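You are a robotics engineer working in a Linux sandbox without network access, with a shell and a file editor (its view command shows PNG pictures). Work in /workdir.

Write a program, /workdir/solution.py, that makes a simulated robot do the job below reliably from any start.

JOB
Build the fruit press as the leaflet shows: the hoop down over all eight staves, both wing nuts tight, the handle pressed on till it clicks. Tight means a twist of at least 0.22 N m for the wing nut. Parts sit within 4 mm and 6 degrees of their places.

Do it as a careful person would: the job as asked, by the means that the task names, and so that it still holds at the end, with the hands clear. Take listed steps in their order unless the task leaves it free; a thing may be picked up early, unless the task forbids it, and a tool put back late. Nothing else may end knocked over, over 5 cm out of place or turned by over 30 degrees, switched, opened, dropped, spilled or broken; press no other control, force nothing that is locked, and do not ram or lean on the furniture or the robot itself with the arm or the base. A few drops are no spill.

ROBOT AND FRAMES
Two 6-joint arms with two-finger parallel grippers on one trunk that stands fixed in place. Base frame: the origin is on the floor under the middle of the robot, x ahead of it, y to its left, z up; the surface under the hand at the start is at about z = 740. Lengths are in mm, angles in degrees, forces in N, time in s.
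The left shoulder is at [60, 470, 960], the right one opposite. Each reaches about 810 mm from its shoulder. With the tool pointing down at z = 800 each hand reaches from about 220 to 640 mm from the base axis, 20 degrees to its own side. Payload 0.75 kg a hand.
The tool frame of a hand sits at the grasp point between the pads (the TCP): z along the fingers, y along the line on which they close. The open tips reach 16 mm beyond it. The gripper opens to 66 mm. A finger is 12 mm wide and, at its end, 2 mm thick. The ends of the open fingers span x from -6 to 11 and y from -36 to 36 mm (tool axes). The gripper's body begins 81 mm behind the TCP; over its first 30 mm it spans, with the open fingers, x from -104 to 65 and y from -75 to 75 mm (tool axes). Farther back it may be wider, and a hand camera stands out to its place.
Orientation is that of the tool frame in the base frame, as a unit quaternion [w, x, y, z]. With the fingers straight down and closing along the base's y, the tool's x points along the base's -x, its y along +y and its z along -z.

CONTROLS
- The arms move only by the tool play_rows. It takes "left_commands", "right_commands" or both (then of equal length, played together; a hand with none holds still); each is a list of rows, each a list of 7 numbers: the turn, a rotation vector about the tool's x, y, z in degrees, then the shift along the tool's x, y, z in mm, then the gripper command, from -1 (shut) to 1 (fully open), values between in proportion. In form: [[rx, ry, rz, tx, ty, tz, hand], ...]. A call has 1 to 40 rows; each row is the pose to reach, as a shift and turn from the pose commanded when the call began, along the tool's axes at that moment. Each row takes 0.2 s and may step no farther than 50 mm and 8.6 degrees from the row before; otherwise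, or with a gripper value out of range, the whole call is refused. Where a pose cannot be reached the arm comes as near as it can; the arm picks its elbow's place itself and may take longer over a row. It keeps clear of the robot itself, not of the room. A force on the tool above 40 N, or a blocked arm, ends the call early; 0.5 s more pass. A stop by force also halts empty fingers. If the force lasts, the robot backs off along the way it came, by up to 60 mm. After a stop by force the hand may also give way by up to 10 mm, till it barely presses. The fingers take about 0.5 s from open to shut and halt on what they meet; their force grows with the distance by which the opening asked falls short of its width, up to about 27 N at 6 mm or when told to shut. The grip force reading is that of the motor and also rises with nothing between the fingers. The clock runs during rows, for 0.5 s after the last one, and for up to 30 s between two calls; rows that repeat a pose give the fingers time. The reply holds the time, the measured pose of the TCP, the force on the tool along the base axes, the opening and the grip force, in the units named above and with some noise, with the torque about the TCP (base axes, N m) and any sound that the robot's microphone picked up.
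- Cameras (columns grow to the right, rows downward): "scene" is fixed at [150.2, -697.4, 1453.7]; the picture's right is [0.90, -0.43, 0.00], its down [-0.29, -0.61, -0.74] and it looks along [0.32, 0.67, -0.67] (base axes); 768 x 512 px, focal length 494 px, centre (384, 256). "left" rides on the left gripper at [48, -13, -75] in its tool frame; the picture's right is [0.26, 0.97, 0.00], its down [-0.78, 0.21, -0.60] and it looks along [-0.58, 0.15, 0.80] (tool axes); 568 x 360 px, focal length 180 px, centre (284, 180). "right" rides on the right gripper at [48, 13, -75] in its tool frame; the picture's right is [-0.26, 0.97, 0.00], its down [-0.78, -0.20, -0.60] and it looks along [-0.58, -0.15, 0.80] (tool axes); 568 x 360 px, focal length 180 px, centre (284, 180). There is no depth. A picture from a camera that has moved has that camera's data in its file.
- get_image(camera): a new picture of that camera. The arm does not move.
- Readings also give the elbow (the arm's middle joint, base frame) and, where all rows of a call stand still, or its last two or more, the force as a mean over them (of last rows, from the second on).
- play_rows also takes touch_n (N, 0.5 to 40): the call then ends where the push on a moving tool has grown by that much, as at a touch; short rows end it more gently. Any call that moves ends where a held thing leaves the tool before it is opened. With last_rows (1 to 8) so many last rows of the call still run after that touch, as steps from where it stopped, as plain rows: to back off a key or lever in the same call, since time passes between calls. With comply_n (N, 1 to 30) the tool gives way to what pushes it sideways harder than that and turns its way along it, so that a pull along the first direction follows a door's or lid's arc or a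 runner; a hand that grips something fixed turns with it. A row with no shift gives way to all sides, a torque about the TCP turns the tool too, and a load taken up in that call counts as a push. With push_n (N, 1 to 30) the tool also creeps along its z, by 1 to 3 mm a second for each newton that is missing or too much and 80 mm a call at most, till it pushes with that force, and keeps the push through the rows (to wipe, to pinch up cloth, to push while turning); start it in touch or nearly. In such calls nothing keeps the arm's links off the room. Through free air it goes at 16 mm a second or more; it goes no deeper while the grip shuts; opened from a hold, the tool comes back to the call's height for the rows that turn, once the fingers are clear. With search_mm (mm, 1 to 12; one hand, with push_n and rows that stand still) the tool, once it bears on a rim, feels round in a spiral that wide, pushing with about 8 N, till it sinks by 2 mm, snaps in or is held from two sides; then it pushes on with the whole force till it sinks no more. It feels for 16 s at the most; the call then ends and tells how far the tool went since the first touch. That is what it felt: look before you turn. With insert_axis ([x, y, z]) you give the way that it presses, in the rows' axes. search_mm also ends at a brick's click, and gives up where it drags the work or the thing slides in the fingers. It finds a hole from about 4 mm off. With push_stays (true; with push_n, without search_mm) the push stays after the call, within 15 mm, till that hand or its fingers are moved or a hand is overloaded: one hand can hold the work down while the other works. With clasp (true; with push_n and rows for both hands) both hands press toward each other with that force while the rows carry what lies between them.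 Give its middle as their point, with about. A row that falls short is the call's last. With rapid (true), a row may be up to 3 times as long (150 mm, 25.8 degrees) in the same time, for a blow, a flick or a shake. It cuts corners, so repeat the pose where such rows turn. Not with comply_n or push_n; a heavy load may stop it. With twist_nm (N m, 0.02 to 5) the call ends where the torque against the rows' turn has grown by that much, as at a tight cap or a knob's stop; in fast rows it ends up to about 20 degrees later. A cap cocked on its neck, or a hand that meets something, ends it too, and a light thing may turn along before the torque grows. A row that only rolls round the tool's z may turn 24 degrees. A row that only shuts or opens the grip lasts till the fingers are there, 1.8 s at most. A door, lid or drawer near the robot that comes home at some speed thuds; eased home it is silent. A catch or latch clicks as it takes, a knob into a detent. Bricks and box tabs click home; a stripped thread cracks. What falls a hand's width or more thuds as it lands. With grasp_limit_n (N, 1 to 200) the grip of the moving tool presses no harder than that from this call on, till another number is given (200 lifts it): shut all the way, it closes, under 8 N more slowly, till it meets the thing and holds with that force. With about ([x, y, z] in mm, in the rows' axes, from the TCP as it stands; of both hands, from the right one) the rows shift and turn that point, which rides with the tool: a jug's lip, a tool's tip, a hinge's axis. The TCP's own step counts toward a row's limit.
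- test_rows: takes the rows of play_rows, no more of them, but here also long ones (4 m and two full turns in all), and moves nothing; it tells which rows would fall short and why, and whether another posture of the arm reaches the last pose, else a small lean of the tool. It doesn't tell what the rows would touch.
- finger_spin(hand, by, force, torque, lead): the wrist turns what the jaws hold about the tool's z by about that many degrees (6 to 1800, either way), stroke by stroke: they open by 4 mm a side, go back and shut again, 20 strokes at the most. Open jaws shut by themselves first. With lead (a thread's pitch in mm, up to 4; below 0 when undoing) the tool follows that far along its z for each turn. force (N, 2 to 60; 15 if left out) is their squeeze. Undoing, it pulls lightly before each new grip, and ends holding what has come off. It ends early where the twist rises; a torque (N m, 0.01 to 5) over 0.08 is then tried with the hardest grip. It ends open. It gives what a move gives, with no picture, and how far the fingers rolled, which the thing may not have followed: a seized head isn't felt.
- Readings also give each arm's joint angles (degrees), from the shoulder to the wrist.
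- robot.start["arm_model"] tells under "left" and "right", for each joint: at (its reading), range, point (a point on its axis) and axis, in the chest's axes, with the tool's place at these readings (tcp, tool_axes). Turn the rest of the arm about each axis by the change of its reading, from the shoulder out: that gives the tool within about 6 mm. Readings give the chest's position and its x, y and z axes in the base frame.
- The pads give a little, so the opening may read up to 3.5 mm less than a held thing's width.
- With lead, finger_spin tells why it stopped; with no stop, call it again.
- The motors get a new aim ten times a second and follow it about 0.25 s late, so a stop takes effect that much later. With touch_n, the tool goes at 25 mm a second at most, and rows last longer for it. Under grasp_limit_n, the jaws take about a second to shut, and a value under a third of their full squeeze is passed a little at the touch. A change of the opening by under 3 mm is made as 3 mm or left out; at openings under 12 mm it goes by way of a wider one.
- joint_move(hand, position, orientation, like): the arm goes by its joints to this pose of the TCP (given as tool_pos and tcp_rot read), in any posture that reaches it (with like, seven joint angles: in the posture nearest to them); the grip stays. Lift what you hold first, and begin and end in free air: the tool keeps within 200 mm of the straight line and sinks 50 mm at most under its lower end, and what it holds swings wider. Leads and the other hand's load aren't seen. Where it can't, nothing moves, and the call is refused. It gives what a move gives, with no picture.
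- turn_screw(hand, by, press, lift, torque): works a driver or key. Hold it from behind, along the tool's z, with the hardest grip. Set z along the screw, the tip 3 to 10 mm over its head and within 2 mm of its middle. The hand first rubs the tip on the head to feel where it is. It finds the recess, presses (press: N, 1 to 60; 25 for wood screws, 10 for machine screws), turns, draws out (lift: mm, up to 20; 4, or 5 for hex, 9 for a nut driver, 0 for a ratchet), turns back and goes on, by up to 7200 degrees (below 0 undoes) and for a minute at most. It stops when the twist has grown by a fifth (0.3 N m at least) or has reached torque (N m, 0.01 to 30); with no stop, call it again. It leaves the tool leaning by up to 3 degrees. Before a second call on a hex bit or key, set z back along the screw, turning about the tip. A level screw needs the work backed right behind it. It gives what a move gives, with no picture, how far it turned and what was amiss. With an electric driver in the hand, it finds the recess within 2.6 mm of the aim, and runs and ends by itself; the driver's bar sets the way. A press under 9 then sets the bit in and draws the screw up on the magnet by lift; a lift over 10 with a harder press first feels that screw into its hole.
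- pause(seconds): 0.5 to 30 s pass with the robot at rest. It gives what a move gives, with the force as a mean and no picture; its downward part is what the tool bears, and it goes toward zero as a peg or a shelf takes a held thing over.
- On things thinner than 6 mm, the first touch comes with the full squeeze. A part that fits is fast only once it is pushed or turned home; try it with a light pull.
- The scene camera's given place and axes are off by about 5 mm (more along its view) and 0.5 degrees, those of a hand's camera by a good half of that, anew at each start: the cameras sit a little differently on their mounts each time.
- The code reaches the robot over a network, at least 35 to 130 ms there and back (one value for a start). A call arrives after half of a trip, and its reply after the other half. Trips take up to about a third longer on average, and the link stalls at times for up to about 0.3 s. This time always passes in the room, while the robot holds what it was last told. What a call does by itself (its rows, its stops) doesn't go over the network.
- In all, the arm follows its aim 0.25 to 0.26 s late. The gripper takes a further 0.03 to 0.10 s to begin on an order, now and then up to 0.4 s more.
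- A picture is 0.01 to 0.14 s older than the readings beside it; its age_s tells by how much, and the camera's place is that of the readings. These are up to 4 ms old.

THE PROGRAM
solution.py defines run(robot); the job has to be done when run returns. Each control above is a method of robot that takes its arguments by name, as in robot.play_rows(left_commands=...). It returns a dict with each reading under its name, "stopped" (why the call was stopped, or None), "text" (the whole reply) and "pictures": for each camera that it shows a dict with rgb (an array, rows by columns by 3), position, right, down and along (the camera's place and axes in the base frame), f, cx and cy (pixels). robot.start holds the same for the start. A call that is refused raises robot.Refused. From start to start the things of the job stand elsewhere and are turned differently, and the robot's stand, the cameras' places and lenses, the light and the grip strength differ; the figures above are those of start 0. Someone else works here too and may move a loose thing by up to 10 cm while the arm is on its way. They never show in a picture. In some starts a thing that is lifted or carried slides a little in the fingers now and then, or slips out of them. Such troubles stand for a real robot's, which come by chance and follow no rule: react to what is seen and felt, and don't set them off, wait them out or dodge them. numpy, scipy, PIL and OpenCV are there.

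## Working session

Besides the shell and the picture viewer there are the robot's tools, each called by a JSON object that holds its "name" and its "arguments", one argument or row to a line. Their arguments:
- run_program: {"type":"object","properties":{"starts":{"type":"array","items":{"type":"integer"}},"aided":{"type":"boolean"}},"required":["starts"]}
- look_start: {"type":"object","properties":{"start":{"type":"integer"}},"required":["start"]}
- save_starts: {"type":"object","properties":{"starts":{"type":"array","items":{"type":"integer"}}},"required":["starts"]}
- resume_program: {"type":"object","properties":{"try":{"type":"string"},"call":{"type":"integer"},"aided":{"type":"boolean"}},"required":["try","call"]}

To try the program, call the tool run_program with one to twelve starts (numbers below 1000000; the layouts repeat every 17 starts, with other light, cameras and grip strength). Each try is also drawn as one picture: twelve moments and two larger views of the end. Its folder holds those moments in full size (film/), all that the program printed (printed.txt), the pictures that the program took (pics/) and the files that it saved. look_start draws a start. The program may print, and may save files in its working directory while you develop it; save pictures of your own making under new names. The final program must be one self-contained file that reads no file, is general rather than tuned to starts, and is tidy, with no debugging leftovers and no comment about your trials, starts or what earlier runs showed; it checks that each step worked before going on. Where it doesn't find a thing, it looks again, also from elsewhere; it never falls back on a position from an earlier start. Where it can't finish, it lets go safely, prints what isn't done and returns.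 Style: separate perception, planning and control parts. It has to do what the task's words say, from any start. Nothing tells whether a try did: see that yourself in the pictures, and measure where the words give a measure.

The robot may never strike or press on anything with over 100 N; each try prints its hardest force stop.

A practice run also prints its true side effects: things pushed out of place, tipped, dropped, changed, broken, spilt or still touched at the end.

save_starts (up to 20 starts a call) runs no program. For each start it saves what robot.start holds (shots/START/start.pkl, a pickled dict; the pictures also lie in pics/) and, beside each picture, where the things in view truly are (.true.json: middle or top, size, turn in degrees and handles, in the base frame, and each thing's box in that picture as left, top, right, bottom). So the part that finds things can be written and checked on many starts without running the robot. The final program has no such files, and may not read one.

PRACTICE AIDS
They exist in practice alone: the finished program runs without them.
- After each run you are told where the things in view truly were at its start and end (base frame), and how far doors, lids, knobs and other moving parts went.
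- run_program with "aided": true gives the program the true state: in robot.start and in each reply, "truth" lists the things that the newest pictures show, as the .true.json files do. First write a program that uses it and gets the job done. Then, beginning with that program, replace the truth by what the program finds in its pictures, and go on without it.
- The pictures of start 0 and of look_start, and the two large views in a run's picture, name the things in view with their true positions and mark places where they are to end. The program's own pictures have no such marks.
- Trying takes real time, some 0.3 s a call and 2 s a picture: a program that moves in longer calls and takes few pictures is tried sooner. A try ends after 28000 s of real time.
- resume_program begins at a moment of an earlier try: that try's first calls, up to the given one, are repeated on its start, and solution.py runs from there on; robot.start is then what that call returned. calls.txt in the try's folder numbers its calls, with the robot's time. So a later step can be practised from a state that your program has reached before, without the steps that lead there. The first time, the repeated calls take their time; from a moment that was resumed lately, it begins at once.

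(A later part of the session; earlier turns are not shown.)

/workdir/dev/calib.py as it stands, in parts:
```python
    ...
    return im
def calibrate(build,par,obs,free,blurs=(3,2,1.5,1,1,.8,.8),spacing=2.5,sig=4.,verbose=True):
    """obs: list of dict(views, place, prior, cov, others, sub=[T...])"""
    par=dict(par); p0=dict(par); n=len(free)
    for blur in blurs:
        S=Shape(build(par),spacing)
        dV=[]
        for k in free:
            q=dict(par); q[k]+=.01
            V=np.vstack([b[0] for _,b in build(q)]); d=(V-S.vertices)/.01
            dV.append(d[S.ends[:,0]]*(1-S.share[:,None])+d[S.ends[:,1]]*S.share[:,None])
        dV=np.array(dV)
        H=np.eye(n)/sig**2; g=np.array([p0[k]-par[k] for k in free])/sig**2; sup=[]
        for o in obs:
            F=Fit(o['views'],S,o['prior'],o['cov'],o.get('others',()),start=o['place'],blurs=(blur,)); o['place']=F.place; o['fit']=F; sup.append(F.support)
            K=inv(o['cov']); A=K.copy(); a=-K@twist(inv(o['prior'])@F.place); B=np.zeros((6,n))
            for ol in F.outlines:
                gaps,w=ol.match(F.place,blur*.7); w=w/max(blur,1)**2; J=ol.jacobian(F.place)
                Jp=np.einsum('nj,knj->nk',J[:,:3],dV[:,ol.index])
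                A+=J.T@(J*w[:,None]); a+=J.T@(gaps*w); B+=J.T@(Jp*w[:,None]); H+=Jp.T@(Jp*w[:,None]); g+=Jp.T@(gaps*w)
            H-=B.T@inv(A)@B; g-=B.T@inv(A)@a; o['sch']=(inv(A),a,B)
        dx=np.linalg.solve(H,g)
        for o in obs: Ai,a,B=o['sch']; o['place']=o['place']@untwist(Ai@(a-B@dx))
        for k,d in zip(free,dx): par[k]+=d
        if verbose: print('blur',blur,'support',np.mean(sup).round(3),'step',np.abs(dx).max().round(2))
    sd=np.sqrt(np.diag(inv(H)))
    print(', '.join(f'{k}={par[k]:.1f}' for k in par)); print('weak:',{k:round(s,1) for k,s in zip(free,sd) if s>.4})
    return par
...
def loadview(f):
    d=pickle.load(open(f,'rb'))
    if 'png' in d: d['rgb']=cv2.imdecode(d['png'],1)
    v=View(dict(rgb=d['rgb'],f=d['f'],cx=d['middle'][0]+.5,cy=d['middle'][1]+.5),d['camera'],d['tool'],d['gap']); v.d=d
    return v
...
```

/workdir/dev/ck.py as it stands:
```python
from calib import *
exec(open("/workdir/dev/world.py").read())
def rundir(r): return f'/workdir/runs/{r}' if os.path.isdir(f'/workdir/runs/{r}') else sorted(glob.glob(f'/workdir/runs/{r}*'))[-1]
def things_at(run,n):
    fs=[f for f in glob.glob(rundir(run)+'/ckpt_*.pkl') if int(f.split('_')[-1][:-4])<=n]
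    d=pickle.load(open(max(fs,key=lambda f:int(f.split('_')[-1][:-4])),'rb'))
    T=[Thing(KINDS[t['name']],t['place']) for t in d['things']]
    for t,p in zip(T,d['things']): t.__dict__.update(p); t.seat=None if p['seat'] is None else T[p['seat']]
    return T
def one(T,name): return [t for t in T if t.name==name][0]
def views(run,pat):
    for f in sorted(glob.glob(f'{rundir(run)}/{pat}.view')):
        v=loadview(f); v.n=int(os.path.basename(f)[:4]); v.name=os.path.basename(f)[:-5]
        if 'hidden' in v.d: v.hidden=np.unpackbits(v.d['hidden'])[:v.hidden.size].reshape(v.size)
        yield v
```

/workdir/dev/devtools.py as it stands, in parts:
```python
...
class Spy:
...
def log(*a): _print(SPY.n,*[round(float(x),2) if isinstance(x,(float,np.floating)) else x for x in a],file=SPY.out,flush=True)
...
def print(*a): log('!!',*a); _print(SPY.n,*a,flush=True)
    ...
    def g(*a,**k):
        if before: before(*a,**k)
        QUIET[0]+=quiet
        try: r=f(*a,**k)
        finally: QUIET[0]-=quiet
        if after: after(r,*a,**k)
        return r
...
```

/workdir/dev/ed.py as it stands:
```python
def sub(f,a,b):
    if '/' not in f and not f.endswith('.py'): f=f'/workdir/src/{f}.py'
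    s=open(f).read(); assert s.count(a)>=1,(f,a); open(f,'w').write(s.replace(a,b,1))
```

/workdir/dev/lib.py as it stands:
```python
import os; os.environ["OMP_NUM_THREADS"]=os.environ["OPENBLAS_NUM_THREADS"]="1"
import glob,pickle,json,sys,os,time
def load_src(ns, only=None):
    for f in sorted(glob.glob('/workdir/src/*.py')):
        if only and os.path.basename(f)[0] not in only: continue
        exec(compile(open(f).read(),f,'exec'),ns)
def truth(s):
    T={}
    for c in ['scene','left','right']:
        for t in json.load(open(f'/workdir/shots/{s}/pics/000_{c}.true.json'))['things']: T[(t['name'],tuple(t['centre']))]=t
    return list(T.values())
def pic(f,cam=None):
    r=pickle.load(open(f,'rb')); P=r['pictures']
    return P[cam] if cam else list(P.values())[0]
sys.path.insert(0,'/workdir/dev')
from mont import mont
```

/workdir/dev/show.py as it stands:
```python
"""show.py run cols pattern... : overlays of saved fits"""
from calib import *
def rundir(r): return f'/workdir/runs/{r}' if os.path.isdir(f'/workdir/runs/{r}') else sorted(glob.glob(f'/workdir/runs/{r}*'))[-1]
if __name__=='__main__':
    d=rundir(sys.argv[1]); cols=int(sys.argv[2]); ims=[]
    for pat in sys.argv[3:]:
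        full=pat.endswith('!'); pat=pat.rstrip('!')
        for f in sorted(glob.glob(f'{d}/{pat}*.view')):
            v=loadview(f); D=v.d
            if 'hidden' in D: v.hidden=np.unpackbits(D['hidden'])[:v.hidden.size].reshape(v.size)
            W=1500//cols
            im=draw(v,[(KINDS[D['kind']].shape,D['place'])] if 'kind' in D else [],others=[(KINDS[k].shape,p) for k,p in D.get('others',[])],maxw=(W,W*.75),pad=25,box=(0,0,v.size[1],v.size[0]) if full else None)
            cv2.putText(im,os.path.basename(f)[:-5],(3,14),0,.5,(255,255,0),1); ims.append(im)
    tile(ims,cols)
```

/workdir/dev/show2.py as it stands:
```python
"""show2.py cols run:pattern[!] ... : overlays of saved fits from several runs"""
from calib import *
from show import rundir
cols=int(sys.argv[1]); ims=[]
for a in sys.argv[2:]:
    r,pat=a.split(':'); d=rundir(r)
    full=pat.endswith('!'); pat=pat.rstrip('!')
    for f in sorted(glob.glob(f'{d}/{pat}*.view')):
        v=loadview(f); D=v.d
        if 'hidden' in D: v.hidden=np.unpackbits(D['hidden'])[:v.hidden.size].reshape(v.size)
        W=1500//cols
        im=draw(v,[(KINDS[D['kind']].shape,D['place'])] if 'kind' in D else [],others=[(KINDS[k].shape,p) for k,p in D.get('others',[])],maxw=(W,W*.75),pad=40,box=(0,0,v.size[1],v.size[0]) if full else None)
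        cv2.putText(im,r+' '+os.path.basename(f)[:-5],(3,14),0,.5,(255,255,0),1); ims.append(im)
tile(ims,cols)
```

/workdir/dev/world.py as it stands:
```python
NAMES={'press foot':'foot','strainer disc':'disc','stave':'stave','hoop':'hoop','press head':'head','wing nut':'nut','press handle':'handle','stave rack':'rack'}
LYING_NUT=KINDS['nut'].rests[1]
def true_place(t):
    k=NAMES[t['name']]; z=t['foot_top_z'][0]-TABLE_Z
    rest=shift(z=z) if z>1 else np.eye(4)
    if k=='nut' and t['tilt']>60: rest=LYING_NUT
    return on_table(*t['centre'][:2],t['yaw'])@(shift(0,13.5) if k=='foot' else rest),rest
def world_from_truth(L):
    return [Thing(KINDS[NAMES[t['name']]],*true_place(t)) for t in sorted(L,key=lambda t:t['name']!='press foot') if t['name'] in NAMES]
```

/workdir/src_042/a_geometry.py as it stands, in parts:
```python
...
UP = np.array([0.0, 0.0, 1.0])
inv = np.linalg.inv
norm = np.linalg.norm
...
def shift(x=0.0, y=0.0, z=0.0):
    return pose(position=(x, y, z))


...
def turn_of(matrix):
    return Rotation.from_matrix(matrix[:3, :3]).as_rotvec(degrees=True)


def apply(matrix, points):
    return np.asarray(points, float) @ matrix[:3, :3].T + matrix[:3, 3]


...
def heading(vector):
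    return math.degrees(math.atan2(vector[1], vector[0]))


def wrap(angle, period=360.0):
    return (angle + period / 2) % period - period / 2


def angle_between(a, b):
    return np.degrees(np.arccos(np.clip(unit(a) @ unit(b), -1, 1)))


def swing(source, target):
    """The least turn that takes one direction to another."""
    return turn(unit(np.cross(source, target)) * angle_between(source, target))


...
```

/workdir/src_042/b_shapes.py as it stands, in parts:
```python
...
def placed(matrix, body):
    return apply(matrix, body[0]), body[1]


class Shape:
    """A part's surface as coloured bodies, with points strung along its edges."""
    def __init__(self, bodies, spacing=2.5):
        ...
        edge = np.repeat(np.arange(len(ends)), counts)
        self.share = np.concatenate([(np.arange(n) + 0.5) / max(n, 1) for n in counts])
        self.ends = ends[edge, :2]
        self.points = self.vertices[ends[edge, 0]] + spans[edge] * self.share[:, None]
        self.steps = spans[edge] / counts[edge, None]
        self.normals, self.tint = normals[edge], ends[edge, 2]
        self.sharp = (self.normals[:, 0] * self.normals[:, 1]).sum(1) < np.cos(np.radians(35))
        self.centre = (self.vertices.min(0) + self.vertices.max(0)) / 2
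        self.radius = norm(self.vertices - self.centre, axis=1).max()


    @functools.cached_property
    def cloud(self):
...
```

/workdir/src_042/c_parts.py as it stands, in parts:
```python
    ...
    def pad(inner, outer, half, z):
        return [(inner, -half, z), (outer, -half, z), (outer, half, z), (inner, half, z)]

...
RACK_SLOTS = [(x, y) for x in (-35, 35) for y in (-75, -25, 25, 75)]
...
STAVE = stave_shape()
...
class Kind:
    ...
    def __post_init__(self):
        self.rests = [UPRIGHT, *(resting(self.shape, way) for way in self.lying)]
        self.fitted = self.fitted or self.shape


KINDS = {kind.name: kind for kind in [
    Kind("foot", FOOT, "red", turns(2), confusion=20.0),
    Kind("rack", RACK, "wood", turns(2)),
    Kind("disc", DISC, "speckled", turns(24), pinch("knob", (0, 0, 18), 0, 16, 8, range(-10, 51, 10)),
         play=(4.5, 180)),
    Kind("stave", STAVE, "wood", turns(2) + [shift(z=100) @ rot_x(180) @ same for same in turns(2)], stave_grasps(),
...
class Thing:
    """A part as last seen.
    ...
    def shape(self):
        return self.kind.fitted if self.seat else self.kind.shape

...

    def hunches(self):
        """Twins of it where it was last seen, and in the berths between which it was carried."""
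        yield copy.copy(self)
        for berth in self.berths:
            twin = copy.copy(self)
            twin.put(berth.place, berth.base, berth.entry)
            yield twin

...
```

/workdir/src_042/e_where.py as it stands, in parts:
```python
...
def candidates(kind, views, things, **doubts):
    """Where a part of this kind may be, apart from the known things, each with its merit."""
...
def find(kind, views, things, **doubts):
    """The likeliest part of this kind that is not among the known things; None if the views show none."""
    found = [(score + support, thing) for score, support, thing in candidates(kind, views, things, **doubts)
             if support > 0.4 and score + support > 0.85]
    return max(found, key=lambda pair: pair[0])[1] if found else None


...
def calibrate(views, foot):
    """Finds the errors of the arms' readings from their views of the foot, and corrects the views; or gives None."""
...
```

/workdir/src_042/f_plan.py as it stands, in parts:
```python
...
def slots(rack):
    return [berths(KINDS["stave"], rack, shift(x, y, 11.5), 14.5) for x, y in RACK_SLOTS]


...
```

View /workdir/v/a.png

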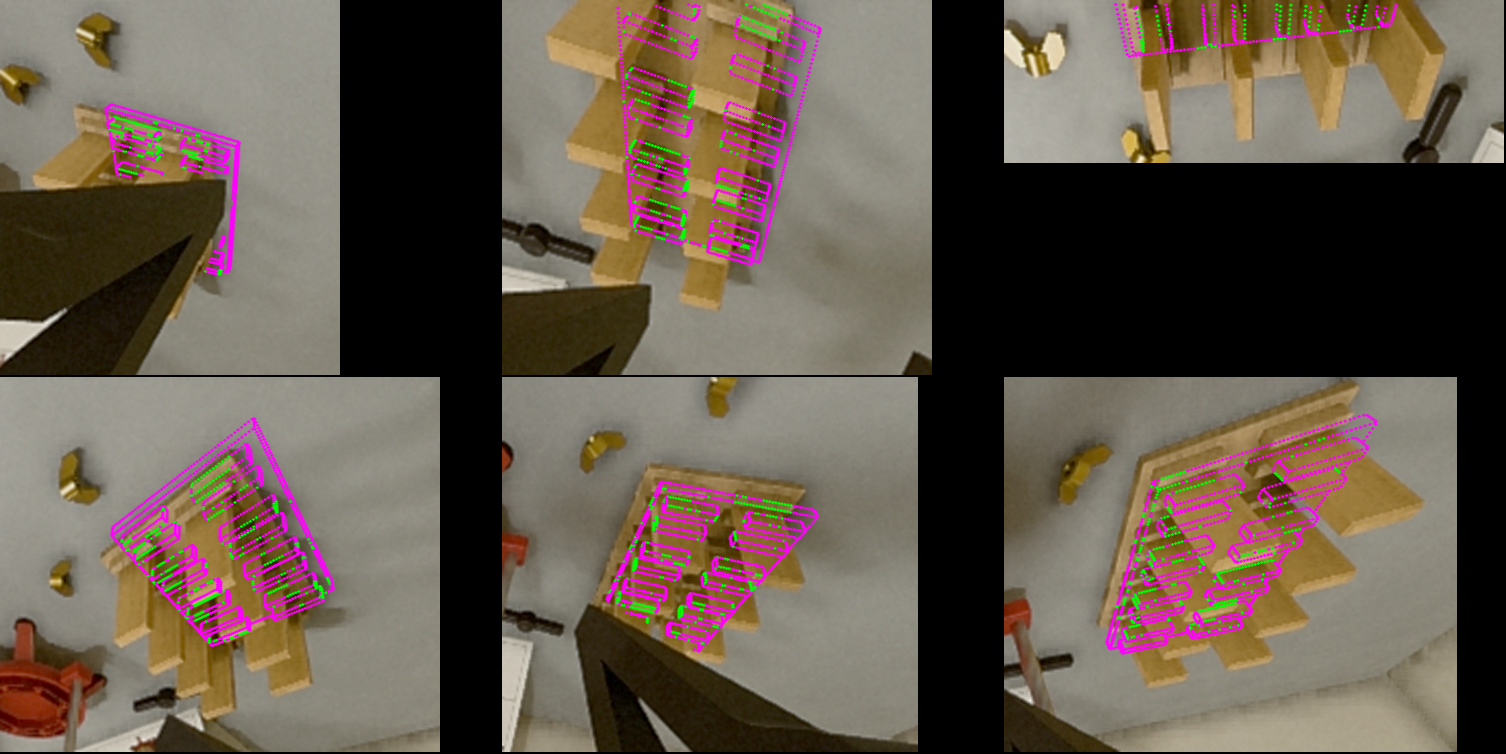

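```bash
cd /workdir/dev; cat > e_tmp.py <<'EOF'
from ed import sub
sub('b_shapes', """        self.vertices = np.vstack([body[0] for _, body in bodies])
""", """        self.bodies, self.vertices = bodies, np.vstack([body[0] for _, body in bodies])
""") if False else None
EOF
cat ed.py; grep -n "class Shape" ../src/*.py; grep -n "def loadview" -A14 *.py | head -30
```

```text
def sub(f,a,b):
    if '/' not in f and not f.endswith('.py'): f=f'/workdir/src/{f}.py'
    s=open(f).read(); assert s.count(a)>=1,(f,a); open(f,'w').write(s.replace(a,b,1))
../src/b_shapes.py:43:class Shape:
a_err.py:2:def loadview(f):
a_err.py-3-    d=pickle.load(open(f,'rb'))
a_err.py-4-    v=View(dict(rgb=d['rgb'],f=d['f'],cx=d['middle'][0]+.5,cy=d['middle'][1]+.5),d['camera'],d['tool'],d['gap']); v.d=d
a_err.py-5-    return v
a_err.py-6-def locate(v,S,T,col,reach=30):
a_err.py-7-    cov=spread(T,6,3,v.tool)+spread(T,(2,2,0),(0,0,1))
a_err.py-8-    st=slide_match(v,S,T,reach,col)[0] if col else T
a_err.py-9-    rng=np.random.default_rng(0); best=None
a_err.py-10-    for i in range(6):
a_err.py-11-        F=Fit([v],S,T,cov,start=st@untwist(rng.normal(size=6)*[2,2,2,1.5,1.5,1.5]*(i>0)),blurs=(7,4,2.5,1.5,.8))
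a_err.py-12-        if best is None or F.support>best.support: best=F
a_err.py-13-        if best.support>.68: break
a_err.py-14-    return best
a_err.py-15-if __name__=='__main__':
a_err.py-16-  out={}
--
calib.py:63:def loadview(f):
calib.py-64-    d=pickle.load(open(f,'rb'))
calib.py-65-    if 'png' in d: d['rgb']=cv2.imdecode(d['png'],1)
calib.py-66-    v=View(dict(rgb=d['rgb'],f=d['f'],cx=d['middle'][0]+.5,cy=d['middle'][1]+.5),d['camera'],d['tool'],d['gap']); v.d=d
calib.py-67-    return v
calib.py-68-def tile(ims,cols,out='/workdir/v/a.png'):
calib.py-69-    H=max(i.shape[0] for i in ims); W=max(i.shape[1] for i in ims)
calib.py-70-    ims=[np.pad(i,((0,H-i.shape[0]+2),(0,W-i.shape[1]+2),(0,0))) for i in ims]
calib.py-71-    ims+=[ims[0]*0]*(-len(ims)%cols)
calib.py-72-    cv2.imwrite(out,np.vstack([np.hstack(ims[i:i+cols]) for i in range(0,len(ims),cols)]))
```

```bash
cd /workdir/dev; cat > e_tmp.py <<'EOF'
from ed import sub
sub('b_shapes', """        self.vertices = np.vstack([body[0] for _, body in bodies])
""", """        self.bodies, self.vertices = bodies, np.vstack([body[0] for _, body in bodies])
""")
sub('b_shapes', """axis=1).max()


    @functools""", """axis=1).max()

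    @functools""")
sub('c_parts', """        self.fitted = self.fitted or self.shape

""", """        self.fitted = self.fitted or self.shape

    def laden(self, riders):
        \"\"\"This kind with other shapes, each in its pose on it, as a part of its own shape.\"\"\"
        bodies = [(colour, placed(place, body)) for shape, place in riders for colour, body in shape.bodies]
        return dataclasses.replace(self, shape=Shape(self.shape.bodies + bodies), fitted=None) if bodies else self

""")
sub('c_parts', """    def hunches(self):""", """    def laden(self, riders):
        \"\"\"A twin of it whose shape takes in these things.\"\"\"
        twin = copy.copy(self)
        twin.kind = self.kind.laden([(item.shape, inv(self.place) @ item.place) for item in riders])
        return twin

    def hunches(self):""")
EOF
python e_tmp.py; cat > t_surv.py <<'EOF'
from ck import *
import time
def load(run):
    V=[]
    fs=sorted(glob.glob(rundir(run)+'/00*_look.view'))[:12]
    for f in fs:
        v=loadview(f); v.hand=v.d['hand']; v.joints=v.d['joints']; V.append(v)
    return V
FULL=KINDS['rack'].laden([(STAVE,shift(x,y,11.5)) for x,y in RACK_SLOTS])
if __name__=='__main__':
  for run in sys.argv[1:]:
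    V=load(run)
    for doubts in ({"shifts": 5.0, "turns": 3.0}, {}):
        foot=find(KINDS['foot'],V,[],**doubts); calibrate(V,foot)
    out=run+' '
    things=[foot]
    def top(kind):
        c=sorted(candidates(kind,V,things),key=lambda c:-c[0]-c[1])
        far=[x for x in c if norm(x[2].centre-c[0][2].centre)>25]
        return c[0][2],'%s %.2f/%.2f'%(kind.name,*c[0][:2])+(' (%.2f/%.2f)'%far[0][:2] if far else '')+'  '
    r0,s=top(KINDS['rack']); out+=s
    r,s=top(FULL); out+=s+'d%.1f '%norm((r.place-r0.place)[:3,3]); r.kind=KINDS['rack']; things.append(r)
    for slot in slots(r): things.append(Thing(KINDS['stave'],slot[0].place))
    for name in ("head", "hoop", "handle", "nut", "nut", "disc"):
        t,s=top(KINDS[name]); out+=s; things.append(t)
    print(out,flush=True)
EOF
cd ../runs; R=$(ls -d 042_* 041_*); cd ../dev; export OMP_NUM_THREADS=1 OPENBLAS_NUM_THREADS=1; echo $R | xargs -n 12 -P 2 python t_surv.py 2>&1 | sort
```

```text
                                            ~~~~~~~~~^^^^^^^^
                                            ~~~~~~~~~^^^^^^^^
    foot=find(KINDS['foot'],V,[],**doubts); calibrate(V,foot)
    foot=find(KINDS['foot'],V,[],**doubts); calibrate(V,foot)
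  File "/workdir/dev/t_surv.py", line 14, in <module>
  File "/workdir/dev/t_surv.py", line 14, in <module>
Traceback (most recent call last):
Traceback (most recent call last):
TypeError: calibrate() missing 2 required positional arguments: 'obs' and 'free'
TypeError: calibrate() missing 2 required positional arguments: 'obs' and 'free'
```

```bash
cd /workdir/dev; sed -i 's/^def calibrate(build/def calibrate_shape(build/' calib.py; cd ../runs; R=$(ls -d 042_* 041_*); cd ../dev; export OMP_NUM_THREADS=1 OPENBLAS_NUM_THREADS=1; echo $R | xargs -n 12 -P 2 python t_surv.py 2>&1 | sort
```

```text
Still running in the background as job /tmp/bash_jobs.1000/6becd039922f (pid 11341).
```

```bash
cd /workdir; grep -E "==|!!" runs/042_start49/log.txt | awk '$1>=480 && $1<=860' | cut -c1-190; awk '$1>=690 && $1<=760' runs/042_start49/log.txt | cut -c1-190 | head -90
```

```text
482 == LEFT disc [371.5 -50.8 804.9] 54 [([370.0, -46.0, 803.0], -33.0, 0)] foot [([356.0, -46.0, 845.0], -97.0, 0)]
482 ===== STEP fit_staves
482 == GRASP stave left edges 35 34 cost 0.91 open 58 [517.6 147.1 801.5]
497 == LEAVE foot cost 2.64 open 58 [ 365.6 -105.6  791.9]
523 == LEFT stave [ 363.5 -103.1  840.9] 174 [([363.0, -102.0, 840.0], 174.0, 0)] foot [([356.0, -46.0, 845.0], -97.0, 0)]
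523 == GRASP stave left edges 40 34 cost 1.08 open 58 [367.9 131.4 803.5]
538 == LEAVE foot cost 3.4 open 58 [424.  -53.9 790.7]
558 == LEFT stave [423.8 -50.7 840.5] -96 [([424.0, -53.0, 840.0], -97.0, 0)] foot [([356.0, -46.0, 845.0], -97.0, 0)]
558 == GRASP stave left faces 10 10 cost 0.04 open 34 [464.6 142.7 804.9]
572 == LEAVE foot cost 0.26 open 34 [313.9 -38.1 791.2]
593 == LEFT stave [314.9 -42.3 841.1] -96 [([315.0, -41.0, 840.0], -97.0, 0)] foot [([356.0, -46.0, 845.0], -97.0, 0)]
593 == GRASP stave left edges -5 34 cost 0.02 open 58 [509.4 214.  803.4]
607 == LEAVE foot cost 2.38 open 58 [375.5   6.5 790.7]
632 == LEFT stave [371.7   9.6 840.6] -6 [([375.0, 8.0, 840.0], -7.0, 0)] foot [([356.0, -46.0, 845.0], -97.0, 0)]
632 == GRASP stave left faces -5 10 cost 0.01 open 34 [415.8 138.1 802.3]
647 == LEAVE foot cost 5.68 open 34 [331.   -2.  790.6]
670 == LEFT stave [333.2  -0.5 841. ] 38 [([335.0, -4.0, 840.0], 38.0, 0)] foot [([356.0, -46.0, 845.0], -97.0, 0)]
670 == GRASP stave right faces 5 10 cost 0.01 open 34 [333.2  -0.5 841. ]
686 == LEAVE foot cost 0.05 open 34 [401.4 -86.9 790.3]
707 == LEFT stave [405.9 -93.8 842.1] 39 [([404.0, -90.0, 840.0], 39.0, 0)] foot [([356.0, -46.0, 845.0], -97.0, 0)]
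707 == GRASP stave left faces 20 10 cost 0.22 open 34 [460.  208.8 802.9]
722 == LEAVE foot cost 0.96 open 34 [328.2 -85.7 792.2]
734 == NOT IN stave [[-1.8 -4.4 16.4]]
752 == NOT IN stave [[ 3.4 -4.1 10.9]]
772 == NOT IN stave [[ 0.5  0.2 12. ]]
791 == NOT IN stave [[ 2.6 -2.5  9.8]]
810 == NOT IN stave [[ 0.3 -0.2 12.3]]
828 == NOT IN stave [[ 0.5 -5.7 16.6]]
832 !! Trying again: the stave does not go in.
834 == LEAVE foot cost 0.57 open 34 [326.9 -80.7 790.6]
849 == NOT IN stave [[ 1.3 -0.3 11.7]]
691 track foot 0.62 831 moved [-0.9  0.1  0.9] [-0.7  0.2  0. ]
691 held stave 0.73 84 slack 0.12 lips moved [ 0.8  0.1 -0.2] [-0.1  0.4 -0.1] at [406.5 -90.1 879.3] [([404.0, -86.0, 878.0], 39.0, 1)]
692   step to [406.  -93.8 817.1] miss [-0.8  0.2  3.1] F [1.4 0.6 1.8] gap 8.9
693   step to [406.  -93.8 817.1] miss [1.1 0.2 1.9] F [-0.5 -0.9  1.6] gap 8.9
694 track foot 0.63 869 moved [-0.3 -0.6 -0.3] [ 0.1 -0.  -0. ]
694 held stave 0.76 72 slack 0.12 lips moved [ 0.3  0.1 -0.1] [-0.1  0.2 -0.1] at [406.2 -93.7 868.4] [([403.0, -89.0, 867.0], 39.0, 1)]
695   step to [405.8 -94.4 811.8] miss [-0.1 -0.3  1.2] F [0.8 0.7 2.1] gap 8.9
696   step to [405.8 -94.4 808.3] miss [-0.2 -1.4 -0.8] F [ 0.  -0.7  1.3] gap 8.9
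697   step to [405.8 -94.4 804.8] miss [ 0.   0.7 -0.2] F [1.  1.3 1.6] gap 8.9
698   step to [405.8 -94.4 801.3] miss [-0.1 -0.4 -0.3] F [ 0.3 -0.1  2. ] gap 8.9
699   step to [405.8 -94.4 797.8] miss [-0.1 -0.1 -0.2] F [ 0.3 -1.5  2.2] gap 8.9
700   step to [405.8 -94.4 794.3] miss [-0.  -0.1  0.3] F [ 0.4 -0.2  3.3] gap 8.9
701   step to [405.8 -94.4 790.8] miss [ 0.3 -0.3  0.6] F [0.1 0.1 5.8] gap 8.9
702 track foot 0.64 788 moved [0.1 0.1 0.2] [ 0.3 -0.  -0. ]
702 held stave 0.73 44 slack 0.12 lips moved [ 0.2  0.  -0.1] [-0.   0.1 -0.1] at [405.6 -94.1 841.3] [([403.0, -90.0, 840.0], 39.0, 1)]
704   grip 34 33.8
705   step to [404.2 -93.6 892.3] miss [-0.8 -1.2  0.5] F [ 0.1 -0.3 -3.1] gap 33.8
706   step to [401.4 -95.6 925.2] miss [-0.7 -0.9  1.1] F [ 0.  -0.4 -2.1] gap 33.8
707 track foot 0.63 907 moved [-0.2  0.4  0.1] [-0.1 -0.1  0. ]
707 track stave 0.77 78 moved [-0.   0.1  0.2] [0.4 0.6 0.4]
707 == LEFT stave [405.9 -93.8 842.1] 39 [([404.0, -90.0, 840.0], 39.0, 0)] foot [([356.0, -46.0, 845.0], -97.0, 0)]
707 checkpoint
707 == GRASP stave left faces 20 10 cost 0.22 open 34 [460.  208.8 802.9]
710 track rack 0.63 739 moved [ 1.  -0.1  1.6] [-0.3  0.5  0. ]
710 track stave 0.76 121 moved [ 0.7 -2.5 -1.9] [ 0.1  0.  -0.9]
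711   step to [461.9 211.6 857.4] miss [0.8 2.2 0.5] F [-4.4  2.6  0.6] gap 33.8
712 track rack 0.65 699 moved [-0.4  0.2 -0.1] [ 0.   0.2 -0.1]
712 track stave 0.72 146 moved [-0.1 -0.3  0.4] [-0.   0.2  0.1]
713   step to [462.2 206.2 843.5] miss [ 0.5 -0.   0.3] F [-4.5  3.6  0.8] gap 33.8
714   step to [462.2 205.1 840.4] miss [ 0.4 -0.8  0.5] F [ 0.  -0.8  0.9] gap 33.8
715   step to [462.3 204.  837.2] miss [2.2 0.4 1.1] F [1.2 0.6 1.8] gap 33.8
716   step to [462.4 202.8 834.1] miss [0.5 0.5 0.6] F [1.2 0.1 1. ] gap 33.8
717   step to [462.4 202.8 834.1] miss [-1.1 -0.5 -0.5] F [-4.8  2.7  0.9] gap 33.8
719   grip 0 8.9
720   step to [461.3 206.  760.5] miss [ 0.1  0.1 -1.8] F [ 0.   0.5 -3.2] gap 8.9
721   step to [461.3 206.  770.5] miss [-0.8  0.2 -0.4] F [-0.1  0.1 -3.2] gap 8.9
722   step to [461.3 206.  787. ] miss [ 0.3  1.  -0.5] F [ 1.1 -0.3 -3.1] gap 8.9
722 == LEAVE foot cost 0.96 open 34 [328.2 -85.7 792.2]
723 held stave 0.74 123 slack 1 lips moved [ 3.1 -0.3 -2.3] [-0.1  1.1 -0.2] at [461.3 209.2 837.7] [([459.0, 210.0, 836.0], -85.0, 0)]
725 held stave 0.76 124 slack 1 lips moved [-0.1  1.1  0.4] [-1.3 -0.2 -3.3] at [457.6  92.9 880.2] [([455.0, 91.0, 879.0], -31.0, 1)]
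727 track foot 0.59 521 moved [-1.   4.5 -1.8] [ 0.2  0.3 -0.2]
727 held stave 0.68 126 slack 0.12 lips moved [ 0.3  0.2 -0.3] [-0.   0.1  0.2] at [329.4 -83.7 876.4] [([327.0, -85.0, 876.0], -54.0, 1)]
728   step to [326.7 -80.8 815.5] miss [ 0.1 -0.1  1.5] F [  4.2 -10.3  -0.5] gap 8.9
729 track foot 0.62 643 moved [-0.3  0.   0.1] [-0.1 -0.2 -0.1]
729 held stave 0.67 118 slack 0.12 lips moved [ 0.   0.1 -0.1] [-0.1  0.   0.1] at [326.7 -81.3 867.2] [([325.0, -82.0, 867.0], -55.0, 1)]
730   step to [326.6 -80.8 810.5] miss [-0.4  0.4  0.5] F [ 4.5 -9.8 -0.3] gap 8.9
731   step to [326.6 -80.8 807. ] miss [-1.5 -0.7 -0.5] F [-3.8  7.   0.1] gap 8.9
732   step to [326.6 -80.8 803.5] miss [ 0.7 -3.7  3. ] F [ 1.4 -3.3  7.1] gap 8.9
733   step to [326.6 -80.8 800. ] miss [ 1.7 -4.4  6.3] F [ 2.4 -3.7  9.6] gap 8.9
734 track foot 0.65 617 moved [0.  0.2 0.1] [ 0.1 -0.2 -0.1]
734 held stave 0.72 127 slack 0.12 lips moved [ 1.8 -2.4 -1.3] [2.3 1.3 3.4] at [326.1 -84.7 856.8] [([325.0, -85.0, 856.0], -56.0, 1)]
734 == NOT IN stave [[-1.8 -4.4 16.4]]
736   step to [324.8 -84.7 815. ] miss [-1.   1.1 -1.7] F [-0.2 -1.9 -2.9] gap 8.9
737   step to [324.8 -84.7 825. ] miss [-1.   1.2 -1.3] F [ 1.2 -1.5 -3.4] gap 8.9
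738   step to [324.8 -84.7 827. ] miss [ 0.1 -0.3  1.2] F [ 0.4 -0.4 -2.8] gap 8.9
739 held stave 0.74 127 slack 1 lips moved [ 0.   0.1 -0.3] [-0.1 -0.1  0.3] at [326.2 -84.7 878.2] [([325.0, -85.0, 877.0], -56.0, 1)]
741 held stave 0.74 128 slack 1 lips moved [-0.4  1.7  1.4] [-2.   0.3 -4.3] at [504.9  92.8 877.7] [([502.0, 90.0, 877.0], -28.0, 1)]
743 track foot 0.66 593 moved [ 0.7 -0.6  0.1] [-0.   0.4 -0.1]
743 held stave 0.67 116 slack 0.12 lips moved [ 0.5  0.2 -0.3] [-0.1  0.2  0.1] at [328.2 -78.5 877.9] [([326.0, -79.0, 878.0], -56.0, 1)]
744   step to [327.  -81.  815.9] miss [0.2 1.3 1.1] F [-0.1  0.8  2.6] gap 8.9
745 track foot 0.64 613 moved [-0.6  0.2 -0.2] [ 0.1 -0.2  0.1]
745 held stave 0.64 116 slack 0.12 lips moved [ 0.1  0.  -0.1] [-0.  0. -0.] at [327.3 -80.1 866.5] [([325.0, -81.0, 866.0], -56.0, 1)]
746   step to [326.6 -80.7 810.4] miss [0.7 0.1 0.2] F [ 1.1 -1.   1.7] gap 8.9
747   step to [326.6 -80.7 806.9] miss [ 1.  -0.1 -1.1] F [0.4 1.6 0.9] gap 8.9
748   step to [326.6 -80.7 803.4] miss [ 0.8 -0.3  0.9] F [ 4.4 -8.6 -0.3] gap 8.9
749   step to [326.6 -80.7 799.9] miss [ 1.4 -1.2  4.1] F [ 3.4 -8.   2. ] gap 8.9
750   step to [326.6 -80.7 796.4] miss [ 1.9 -1.7  5.5] F [0.5 0.  8.9] gap 8.9
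751   step to [326.6 -80.7 792.9] miss [ 2.9 -3.4  8.4] F [-1.7  5.   9.2] gap 8.9
752 track foot 0.63 579 moved [0.  0.4 0.1] [-0.2 -0.3 -0. ]
752 held stave 0.52 111 slack 0.12 lips moved [-0.7  0.2  0.1] [-0.1 -0.3  0.2] at [329.7 -83.9 851.4] [([326.0, -83.0, 852.0], -55.0, 2)]
752 == NOT IN stave [[ 3.4 -4.1 10.9]]
754   step to [330.2 -83.9 809.6] miss [-1.   1.7 -1.4] F [-0.2 -1.8 -2.7] gap 8.9
755   step to [330.2 -83.9 819.6] miss [-0.9 -0.4 -0.8] F [ 0.   0.1 -3.4] gap 8.9
756   step to [330.2 -83.9 826.5] miss [-0.6  0.2 -0.6] F [-0.5 -0.3 -2.5] gap 8.9
757 held stave 0.65 123 slack 1 lips moved [ 4.3 -0.1 -3.2] [-0.   2.9  0.3] at [327.4 -81.3 877.2] [([326.0, -83.0, 876.0], -55.0, 1)]
759 held stave 0.73 99 slack 1 lips moved [-0.5  0.3  1. ] [-0.2  0.2  0. ] at [ 281.1 -131.9  874.9] [([279.0, -132.0, 874.0], -61.0, 1)]
```

```bash
cd /workdir/dev; grep "NOT IN" ../runs/042_start49/log.txt | cut -c1-60 | tr '\n' ';'; echo; grep -E "^(7[3-9]|8[0-9])[0-9] held" ../runs/042_start49/log.txt | grep "slack 0.12" | sed 's/.*at //' | tr '\n' ';'; python show2.py 3 042_start49:0727_held 042_start49:0729_held 042_start49:0734_held 042_start49:0752_held 042_start49:0772_held 042_start49:0810_held 2>&1 | tail -3
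```

```text
734 == NOT IN stave [[-1.8 -4.4 16.4]];752 == NOT IN stave [[ 3.4 -4.1 10.9]];772 == NOT IN stave [[ 0.5  0.2 12. ]];791 == NOT IN stave [[ 2.6 -2.5  9.8]];810 == NOT IN stave [[ 0.3 -0.2 12.3]];828 == NOT IN stave [[ 0.5 -5.7 16.6]];849 == NOT IN stave [[ 1.3 -0.3 11.7]];868 == NOT IN stave [[ 2.8 -1.5 12.6]];891 == NOT IN stave [[ 2.7 -2.8  9.3]];910 == NOT IN stave [[ 2.2 -1.5 12.4]];929 == NOT IN stave [[-0.4 -2.8 16.7]];949 == NOT IN stave [[-1.5 -5.1 16.6]];971 == NOT IN stave [[ 2.7  0.1 13.2]];989 == NOT IN stave [[ 2.1 -2.2 11.7]];1008 == NOT IN stave [[ 2.  -3.4 11.4]];1029 == NOT IN stave [[ 2.1 -1.9 11.6]];1047 == NOT IN stave [[ 2.3 -1.3 11.4]];1070 == NOT IN stave [[ 2.5 -2.  11.1]];1094 == NOT IN stave [[ 1.1 -2.5 13.9]];1112 == NOT IN stave [[  3.5 -11.7  12.5]];1133 == NOT IN stave [[ 2.8 -3.4 11.7]];1153 == NOT IN stave [[ 2.8 -1.6 11.4]];1175 == NOT IN stave [[ 2.7 -0.  11.9]];1192 == NOT IN stave [[ 0.4 -3.2 14.6]];
[326.1 -84.7 856.8] [([325.0, -85.0, 856.0], -56.0, 1)];[328.2 -78.5 877.9] [([326.0, -79.0, 878.0], -56.0, 1)];[327.3 -80.1 866.5] [([325.0, -81.0, 866.0], -56.0, 1)];[329.7 -83.9 851.4] [([326.0, -83.0, 852.0], -55.0, 2)];[328.9 -79.8 877.4] [([327.0, -81.0, 877.0], -55.0, 1)];[329.  -82.  867.2] [([327.0, -83.0, 866.0], -55.0, 2)];[328.2 -82.  852.6] [([327.0, -83.0, 852.0], -55.0, 2)];[327.1 -77.6 876.5] [([325.0, -78.0, 876.0], -55.0, 1)];[327.3 -81.1 868. ] [([325.0, -82.0, 867.0], -55.0, 1)];[330.2 -83.2 850.9] [([328.0, -83.0, 852.0], -55.0, 2)];[327.7 -78.5 878.1] [([325.0, -79.0, 876.0], -55.0, 2)];[326.7 -78.9 866.9] [([324.0, -79.0, 865.0], -55.0, 3)];[327.2 -80.8 853.4] [([324.0, -81.0, 851.0], -55.0, 3)];[327.2 -81.4 878.3] [([325.0, -82.0, 877.0], -56.0, 1)];[325.9 -81.4 863.8] [([323.0, -82.0, 863.0], -55.0, 1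)];[327.1 -86.1 857.2] [([325.0, -87.0, 856.0], -56.0, 2)];[327.6 -80.1 876.8] [([325.0, -80.0, 876.0], -55.0, 1)];[326.9 -81.1 867.3] [([324.0, -82.0, 866.0], -55.0, 1)];[328.8 -82.2 853.2] [([326.0, -83.0, 851.0], -55.0, 1)];[326.1 -79.6 877.8] [([323.0, -80.0, 876.0], -56.0, 2)];[326.4 -81.3 864.9] [([324.0, -82.0, 863.0], -57.0, 1)];[329.5 -82.  853.7] [([326.0, -82.0, 852.0], -56.0, 1)];[329.2 -83.3 876.6] [([326.0, -83.0, 879.0], -55.0, 1)];[328.1 -81.3 866.6] [([325.0, -81.0, 868.0], -54.0, 1)];[329.4 -83.5 850.4] [([326.0, -83.0, 852.0], -56.0, 1)];
```

View /workdir/v/a.png

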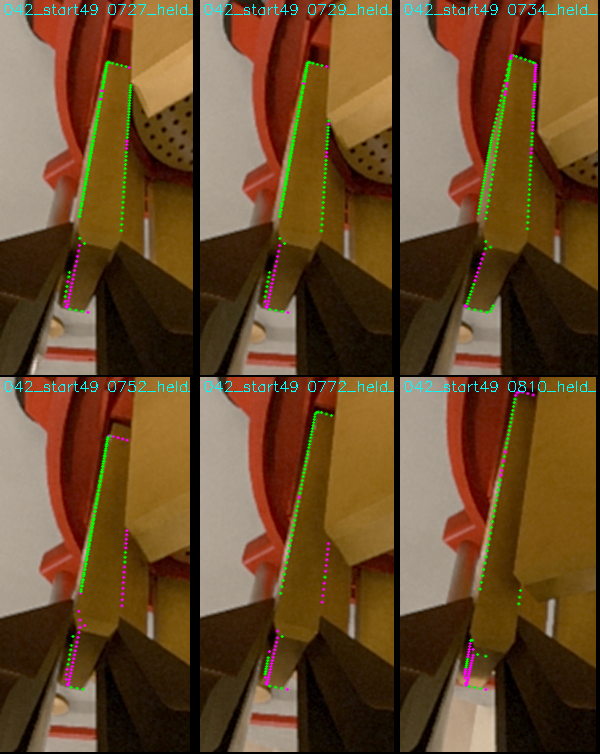

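```bash
cd /workdir/dev; cat > a_yaw.py <<'EOF'
from ck import *
import collections
S=collections.defaultdict(list)
for run in sorted(glob.glob('/workdir/runs/04[012]_*')):
    grasps=[(int(l.split()[0]),l.split()[3],l.split()[5],int(l.split()[6])) for l in open(run+'/log.txt') if '== GRASP' in l]
    for f in sorted(glob.glob(run+'/*_held_*.view')):
        n=int(os.path.basename(f)[:4]); g=[g for g in grasps if g[0]<=n][-1]
        d=pickle.load(open(f,'rb')); kind=d['kind']
        if kind not in('stave','handle','head'): continue
        c=apply(d['place'],KINDS[kind].shape.centre)
        T=[t for t in d['truth'] if NAMES.get(t['name'])==kind and norm(t['centre']-c)<12]
        if not T or T[0]['tilt']>6: continue
        held=inv(d['tool'])@d['place']
        if kind=='stave':
            ax=held[:3,1 if g[2]=='faces' else 0]; ax=ax*np.sign(ax[1])
        elif kind=='handle':
            ax=held[:3,0]; ax=ax*np.sign(ax[1])
            if abs(ax[1])<.96: continue
        else: continue
        sw=swing(ax,np.array([0,1.,0])); pad=d['tool']@sw@held
        off=90 if kind=='handle' else 0
        e=lambda P:wrap(heading(P[:2,0])-T[0]['yaw']+off,180)
        S[kind,g[2],g[3]>15].append((e(d['place']),e(pad),*turn_of(sw)[::2],angle_between(d['place'][:3,2],UP)-T[0]['tilt'],angle_between(pad[:3,2],UP)-T[0]['tilt']))
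for k,v in sorted(S.items()):
    v=np.array(v); print(k,len(v),'rms [fit yaw, pad yaw, swing x, swing z, tilt fit, tilt pad]',np.sqrt((v**2).mean(0)),'p99',np.percentile(abs(v),99,axis=0))
EOF
python a_yaw.py; cat /tmp/bash_jobs.1000/6becd039922f/stdout
```

```text
('handle', 'bar', False) 4 rms [fit yaw, pad yaw, swing x, swing z, tilt fit, tilt pad] [89.82 86.64  0.18  3.9   1.42  0.88] p99 [89.93 86.89  0.24  4.33  2.04  1.15]
('handle', 'bar', True) 8 rms [fit yaw, pad yaw, swing x, swing z, tilt fit, tilt pad] [89.72 89.43  0.21  1.06  0.6   0.55] p99 [89.99 89.93  0.35  1.69  0.85  0.76]
('handle', 'hub', False) 3 rms [fit yaw, pad yaw, swing x, swing z, tilt fit, tilt pad] [89.54 89.76  5.61  0.68  2.03  0.66] p99 [89.67 89.88  6.48  0.79  3.29  0.73]
('handle', 'hub', True) 116 rms [fit yaw, pad yaw, swing x, swing z, tilt fit, tilt pad] [86.43 82.86  5.8   5.49  3.23  2.8 ] p99 [89.99 89.99 11.18 11.74  5.89  5.59]
('stave', 'edges', False) 165 rms [fit yaw, pad yaw, swing x, swing z, tilt fit, tilt pad] [0.63 0.89 0.52 0.89 0.62 0.65] p99 [1.2  3.34 1.12 3.56 1.47 1.55]
('stave', 'edges', True) 218 rms [fit yaw, pad yaw, swing x, swing z, tilt fit, tilt pad] [0.71 0.71 0.77 0.54 0.66 0.73] p99 [2.08 1.83 1.76 1.52 1.83 1.94]
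('stave', 'faces', False) 647 rms [fit yaw, pad yaw, swing x, swing z, tilt fit, tilt pad] [0.61 0.56 0.54 0.33 0.69 0.62] p99 [1.53 1.33 1.23 0.99 1.43 1.36]
('stave', 'faces', True) 344 rms [fit yaw, pad yaw, swing x, swing z, tilt fit, tilt pad] [3.79 0.46 2.58 2.77 1.21 1.18] p99 [9.3  1.07 6.48 6.34 4.66 4.55]
041_start17 rack 0.55/0.48 (0.38/0.13)  rack 0.54/0.73 (0.42/0.08)  d0.2 head 0.74/0.67  hoop 0.76/0.72  handle 0.76/0.66  nut 0.76/0.69 (0.77/0.64)  nut 0.77/0.64 (0.52/0.21)  disc 0.64/0.73  
041_start18 rack 0.51/0.50 (0.40/0.17)  rack 0.49/0.73 (0.42/0.14)  d0.0 head 0.81/0.76  hoop 0.75/0.73  handle 0.80/0.71  nut 0.84/0.69 (0.86/0.66)  nut 0.86/0.66  disc 0.70/0.79  
041_start20 rack 0.46/0.45 (0.42/0.15)  rack 0.46/0.71 (0.46/0.12)  d0.7 head 0.72/0.75  hoop 0.74/0.76  handle 0.75/0.79  nut 0.80/0.72 (0.74/0.69)  nut 0.74/0.69 (0.40/0.36)  disc 0.68/0.75  
041_start21 rack 0.51/0.44 (0.42/0.19)  rack 0.48/0.68 (0.45/0.10)  d0.9 head 0.87/0.70  hoop 0.74/0.76  handle 0.71/0.75  nut 0.75/0.66 (0.55/0.52)  nut 0.55/0.52 (0.51/0.31)  disc 0.66/0.76  
041_start22 rack 0.64/0.48 (0.40/0.22)  rack 0.61/0.68 (0.44/0.25)  d0.1 head 0.79/0.68  hoop 0.75/0.77  handle 0.61/0.67 (0.51/0.23)  nut 0.73/0.71 (0.72/0.68)  nut 0.72/0.68 (0.64/0.15)  disc 0.77/0.72  
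041_start24 rack 0.50/0.48 (0.44/0.17)  rack 0.48/0.70 (0.43/0.13)  d0.5 head 0.79/0.65  hoop 0.74/0.71  handle 0.77/0.76 (0.63/0.13)  nut 0.75/0.69 (0.58/0.62)  nut 0.58/0.62 (0.60/0.12)  disc 0.65/0.78  
041_start25 rack 0.51/0.48 (0.32/0.11)  rack 0.50/0.69 (0.31/0.10)  d0.6 head 0.84/0.73  hoop 0.65/0.80  handle 0.82/0.74  nut 0.82/0.68 (0.78/0.68)  nut 0.78/0.68 (0.62/0.20)  disc 0.71/0.77  
041_start28 rack 0.51/0.45 (0.41/0.17)  rack 0.50/0.68 (0.43/0.09)  d1.6 head 0.70/0.64  hoop 0.74/0.74  handle 0.77/0.72 (0.58/0.16)  nut 0.74/0.80 (0.78/0.73)  nut 0.78/0.73 (0.61/0.17)  disc 0.70/0.74  
041_start29 rack 0.45/0.48 (0.43/0.17)  rack 0.45/0.23 (0.43/0.15)  d32.2 head 0.68/0.74  hoop 0.75/0.76  handle 0.72/0.73  nut 0.76/0.68 (0.78/0.65)  nut 0.78/0.65 (0.58/0.14)  disc 0.76/0.75  
041_start31 rack 0.55/0.46 (0.39/0.07)  rack 0.52/0.70 (0.39/0.08)  d0.2 head 0.78/0.69  hoop 0.69/0.74  handle 0.76/0.75  nut 0.81/0.65 (0.75/0.59)  nut 0.75/0.59  disc 0.68/0.69  
041_start32 rack 0.58/0.42 (0.43/0.17)  rack 0.57/0.67 (0.43/0.14)  d0.4 head 0.81/0.77  hoop 0.75/0.80  handle 0.83/0.74  nut 0.82/0.65 (0.76/0.66)  nut 0.76/0.66 (0.55/0.40)  disc 0.74/0.76  
041_start33 rack 0.53/0.45 (0.34/0.13)  rack 0.52/0.70 (0.37/0.10)  d0.7 head 0.86/0.72  hoop 0.77/0.77  handle 0.89/0.76  nut 0.83/0.71 (0.82/0.67)  nut 0.82/0.67 (0.61/0.20)  disc 0.72/0.77  
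042_start35 rack 0.52/0.47 (0.40/0.08)  rack 0.51/0.70 (0.40/0.12)  d0.1 head 0.80/0.72  hoop 0.76/0.72  handle 0.78/0.71  nut 0.82/0.67 (0.81/0.64)  nut 0.81/0.64  disc 0.68/0.79  
042_start37 rack 0.49/0.46 (0.35/0.13)  rack 0.47/0.71 (0.39/0.11)  d0.4 head 0.72/0.69  hoop 0.75/0.74  handle 0.75/0.79  nut 0.71/0.70 (0.75/0.66)  nut 0.75/0.66  disc 0.63/0.74  
042_start38 rack 0.48/0.24 (0.46/0.20)  rack 0.49/0.24 (0.44/0.19)  d14.1 head 0.86/0.73  hoop 0.75/0.78  handle 0.69/0.76 (0.52/0.12)  nut 0.81/0.68 (0.65/0.56)  nut 0.65/0.56 (0.54/0.40)  disc 0.69/0.77  
042_start39 rack 0.57/0.41 (0.49/0.14)  rack 0.52/0.61 (0.44/0.14)  d0.2 head 0.82/0.75  hoop 0.76/0.75  handle 0.64/0.67 (0.47/0.16)  nut 0.77/0.76 (0.74/0.67)  nut 0.74/0.67 (0.43/0.71)  disc 0.76/0.75  
042_start41 rack 0.48/0.49 (0.47/0.09)  rack 0.47/0.24 (0.43/0.12)  d28.7 head 0.79/0.74  hoop 0.75/0.76  handle 0.78/0.74 (0.60/0.20)  nut 0.84/0.69 (0.77/0.67)  nut 0.77/0.67 (0.59/0.19)  disc 0.78/0.81  
042_start42 rack 0.53/0.46  rack 0.51/0.67  d0.5 head 0.85/0.67  hoop 0.66/0.78  handle 0.81/0.73  nut 0.81/0.67 (0.70/0.67)  nut 0.70/0.67 (0.64/0.21)  disc 0.68/0.77  
042_start44 rack 0.57/0.46 (0.40/0.11)  rack 0.56/0.68 (0.42/0.09)  d0.6 head 0.82/0.73  hoop 0.75/0.73  handle 0.56/0.68 (0.43/0.20)  nut 0.82/0.69 (0.81/0.68)  nut 0.81/0.68 (0.50/0.19)  disc 0.68/0.75  
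042_start46 rack 0.55/0.47 (0.41/0.23)  rack 0.52/0.67 (0.45/0.21)  d0.2 head 0.69/0.76  hoop 0.76/0.78  handle 0.79/0.76  nut 0.74/0.69 (0.72/0.64)  nut 0.72/0.64 (0.43/0.65)  disc 0.74/0.77  
042_start47 rack 0.56/0.45 (0.47/0.10)  rack 0.54/0.68 (0.41/0.19)  d0.4 head 0.69/0.73  hoop 0.78/0.77  handle 0.59/0.72 (0.52/0.10)  nut 0.82/0.71 (0.77/0.70)  nut 0.77/0.70  disc 0.77/0.80  
042_start48 rack 0.52/0.45 (0.35/0.10)  rack 0.49/0.69 (0.36/0.09)  d0.3 head 0.77/0.75  hoop 0.70/0.76  handle 0.75/0.73 (0.58/0.14)  nut 0.83/0.70 (0.76/0.63)  nut 0.76/0.63  disc 0.68/0.71  
042_start49 rack 0.57/0.41 (0.42/0.15)  rack 0.54/0.65 (0.42/0.15)  d0.6 head 0.81/0.74  hoop 0.74/0.77  handle 0.84/0.70  nut 0.77/0.63 (0.71/0.64)  nut 0.71/0.64 (0.56/0.14)  disc 0.76/0.75  
042_start50 rack 0.58/0.45  rack 0.57/0.69  d0.3 head 0.87/0.70  hoop 0.77/0.77  handle 0.90/0.76  nut 0.77/0.71 (0.78/0.66)  nut 0.78/0.66  disc 0.71/0.77  
```

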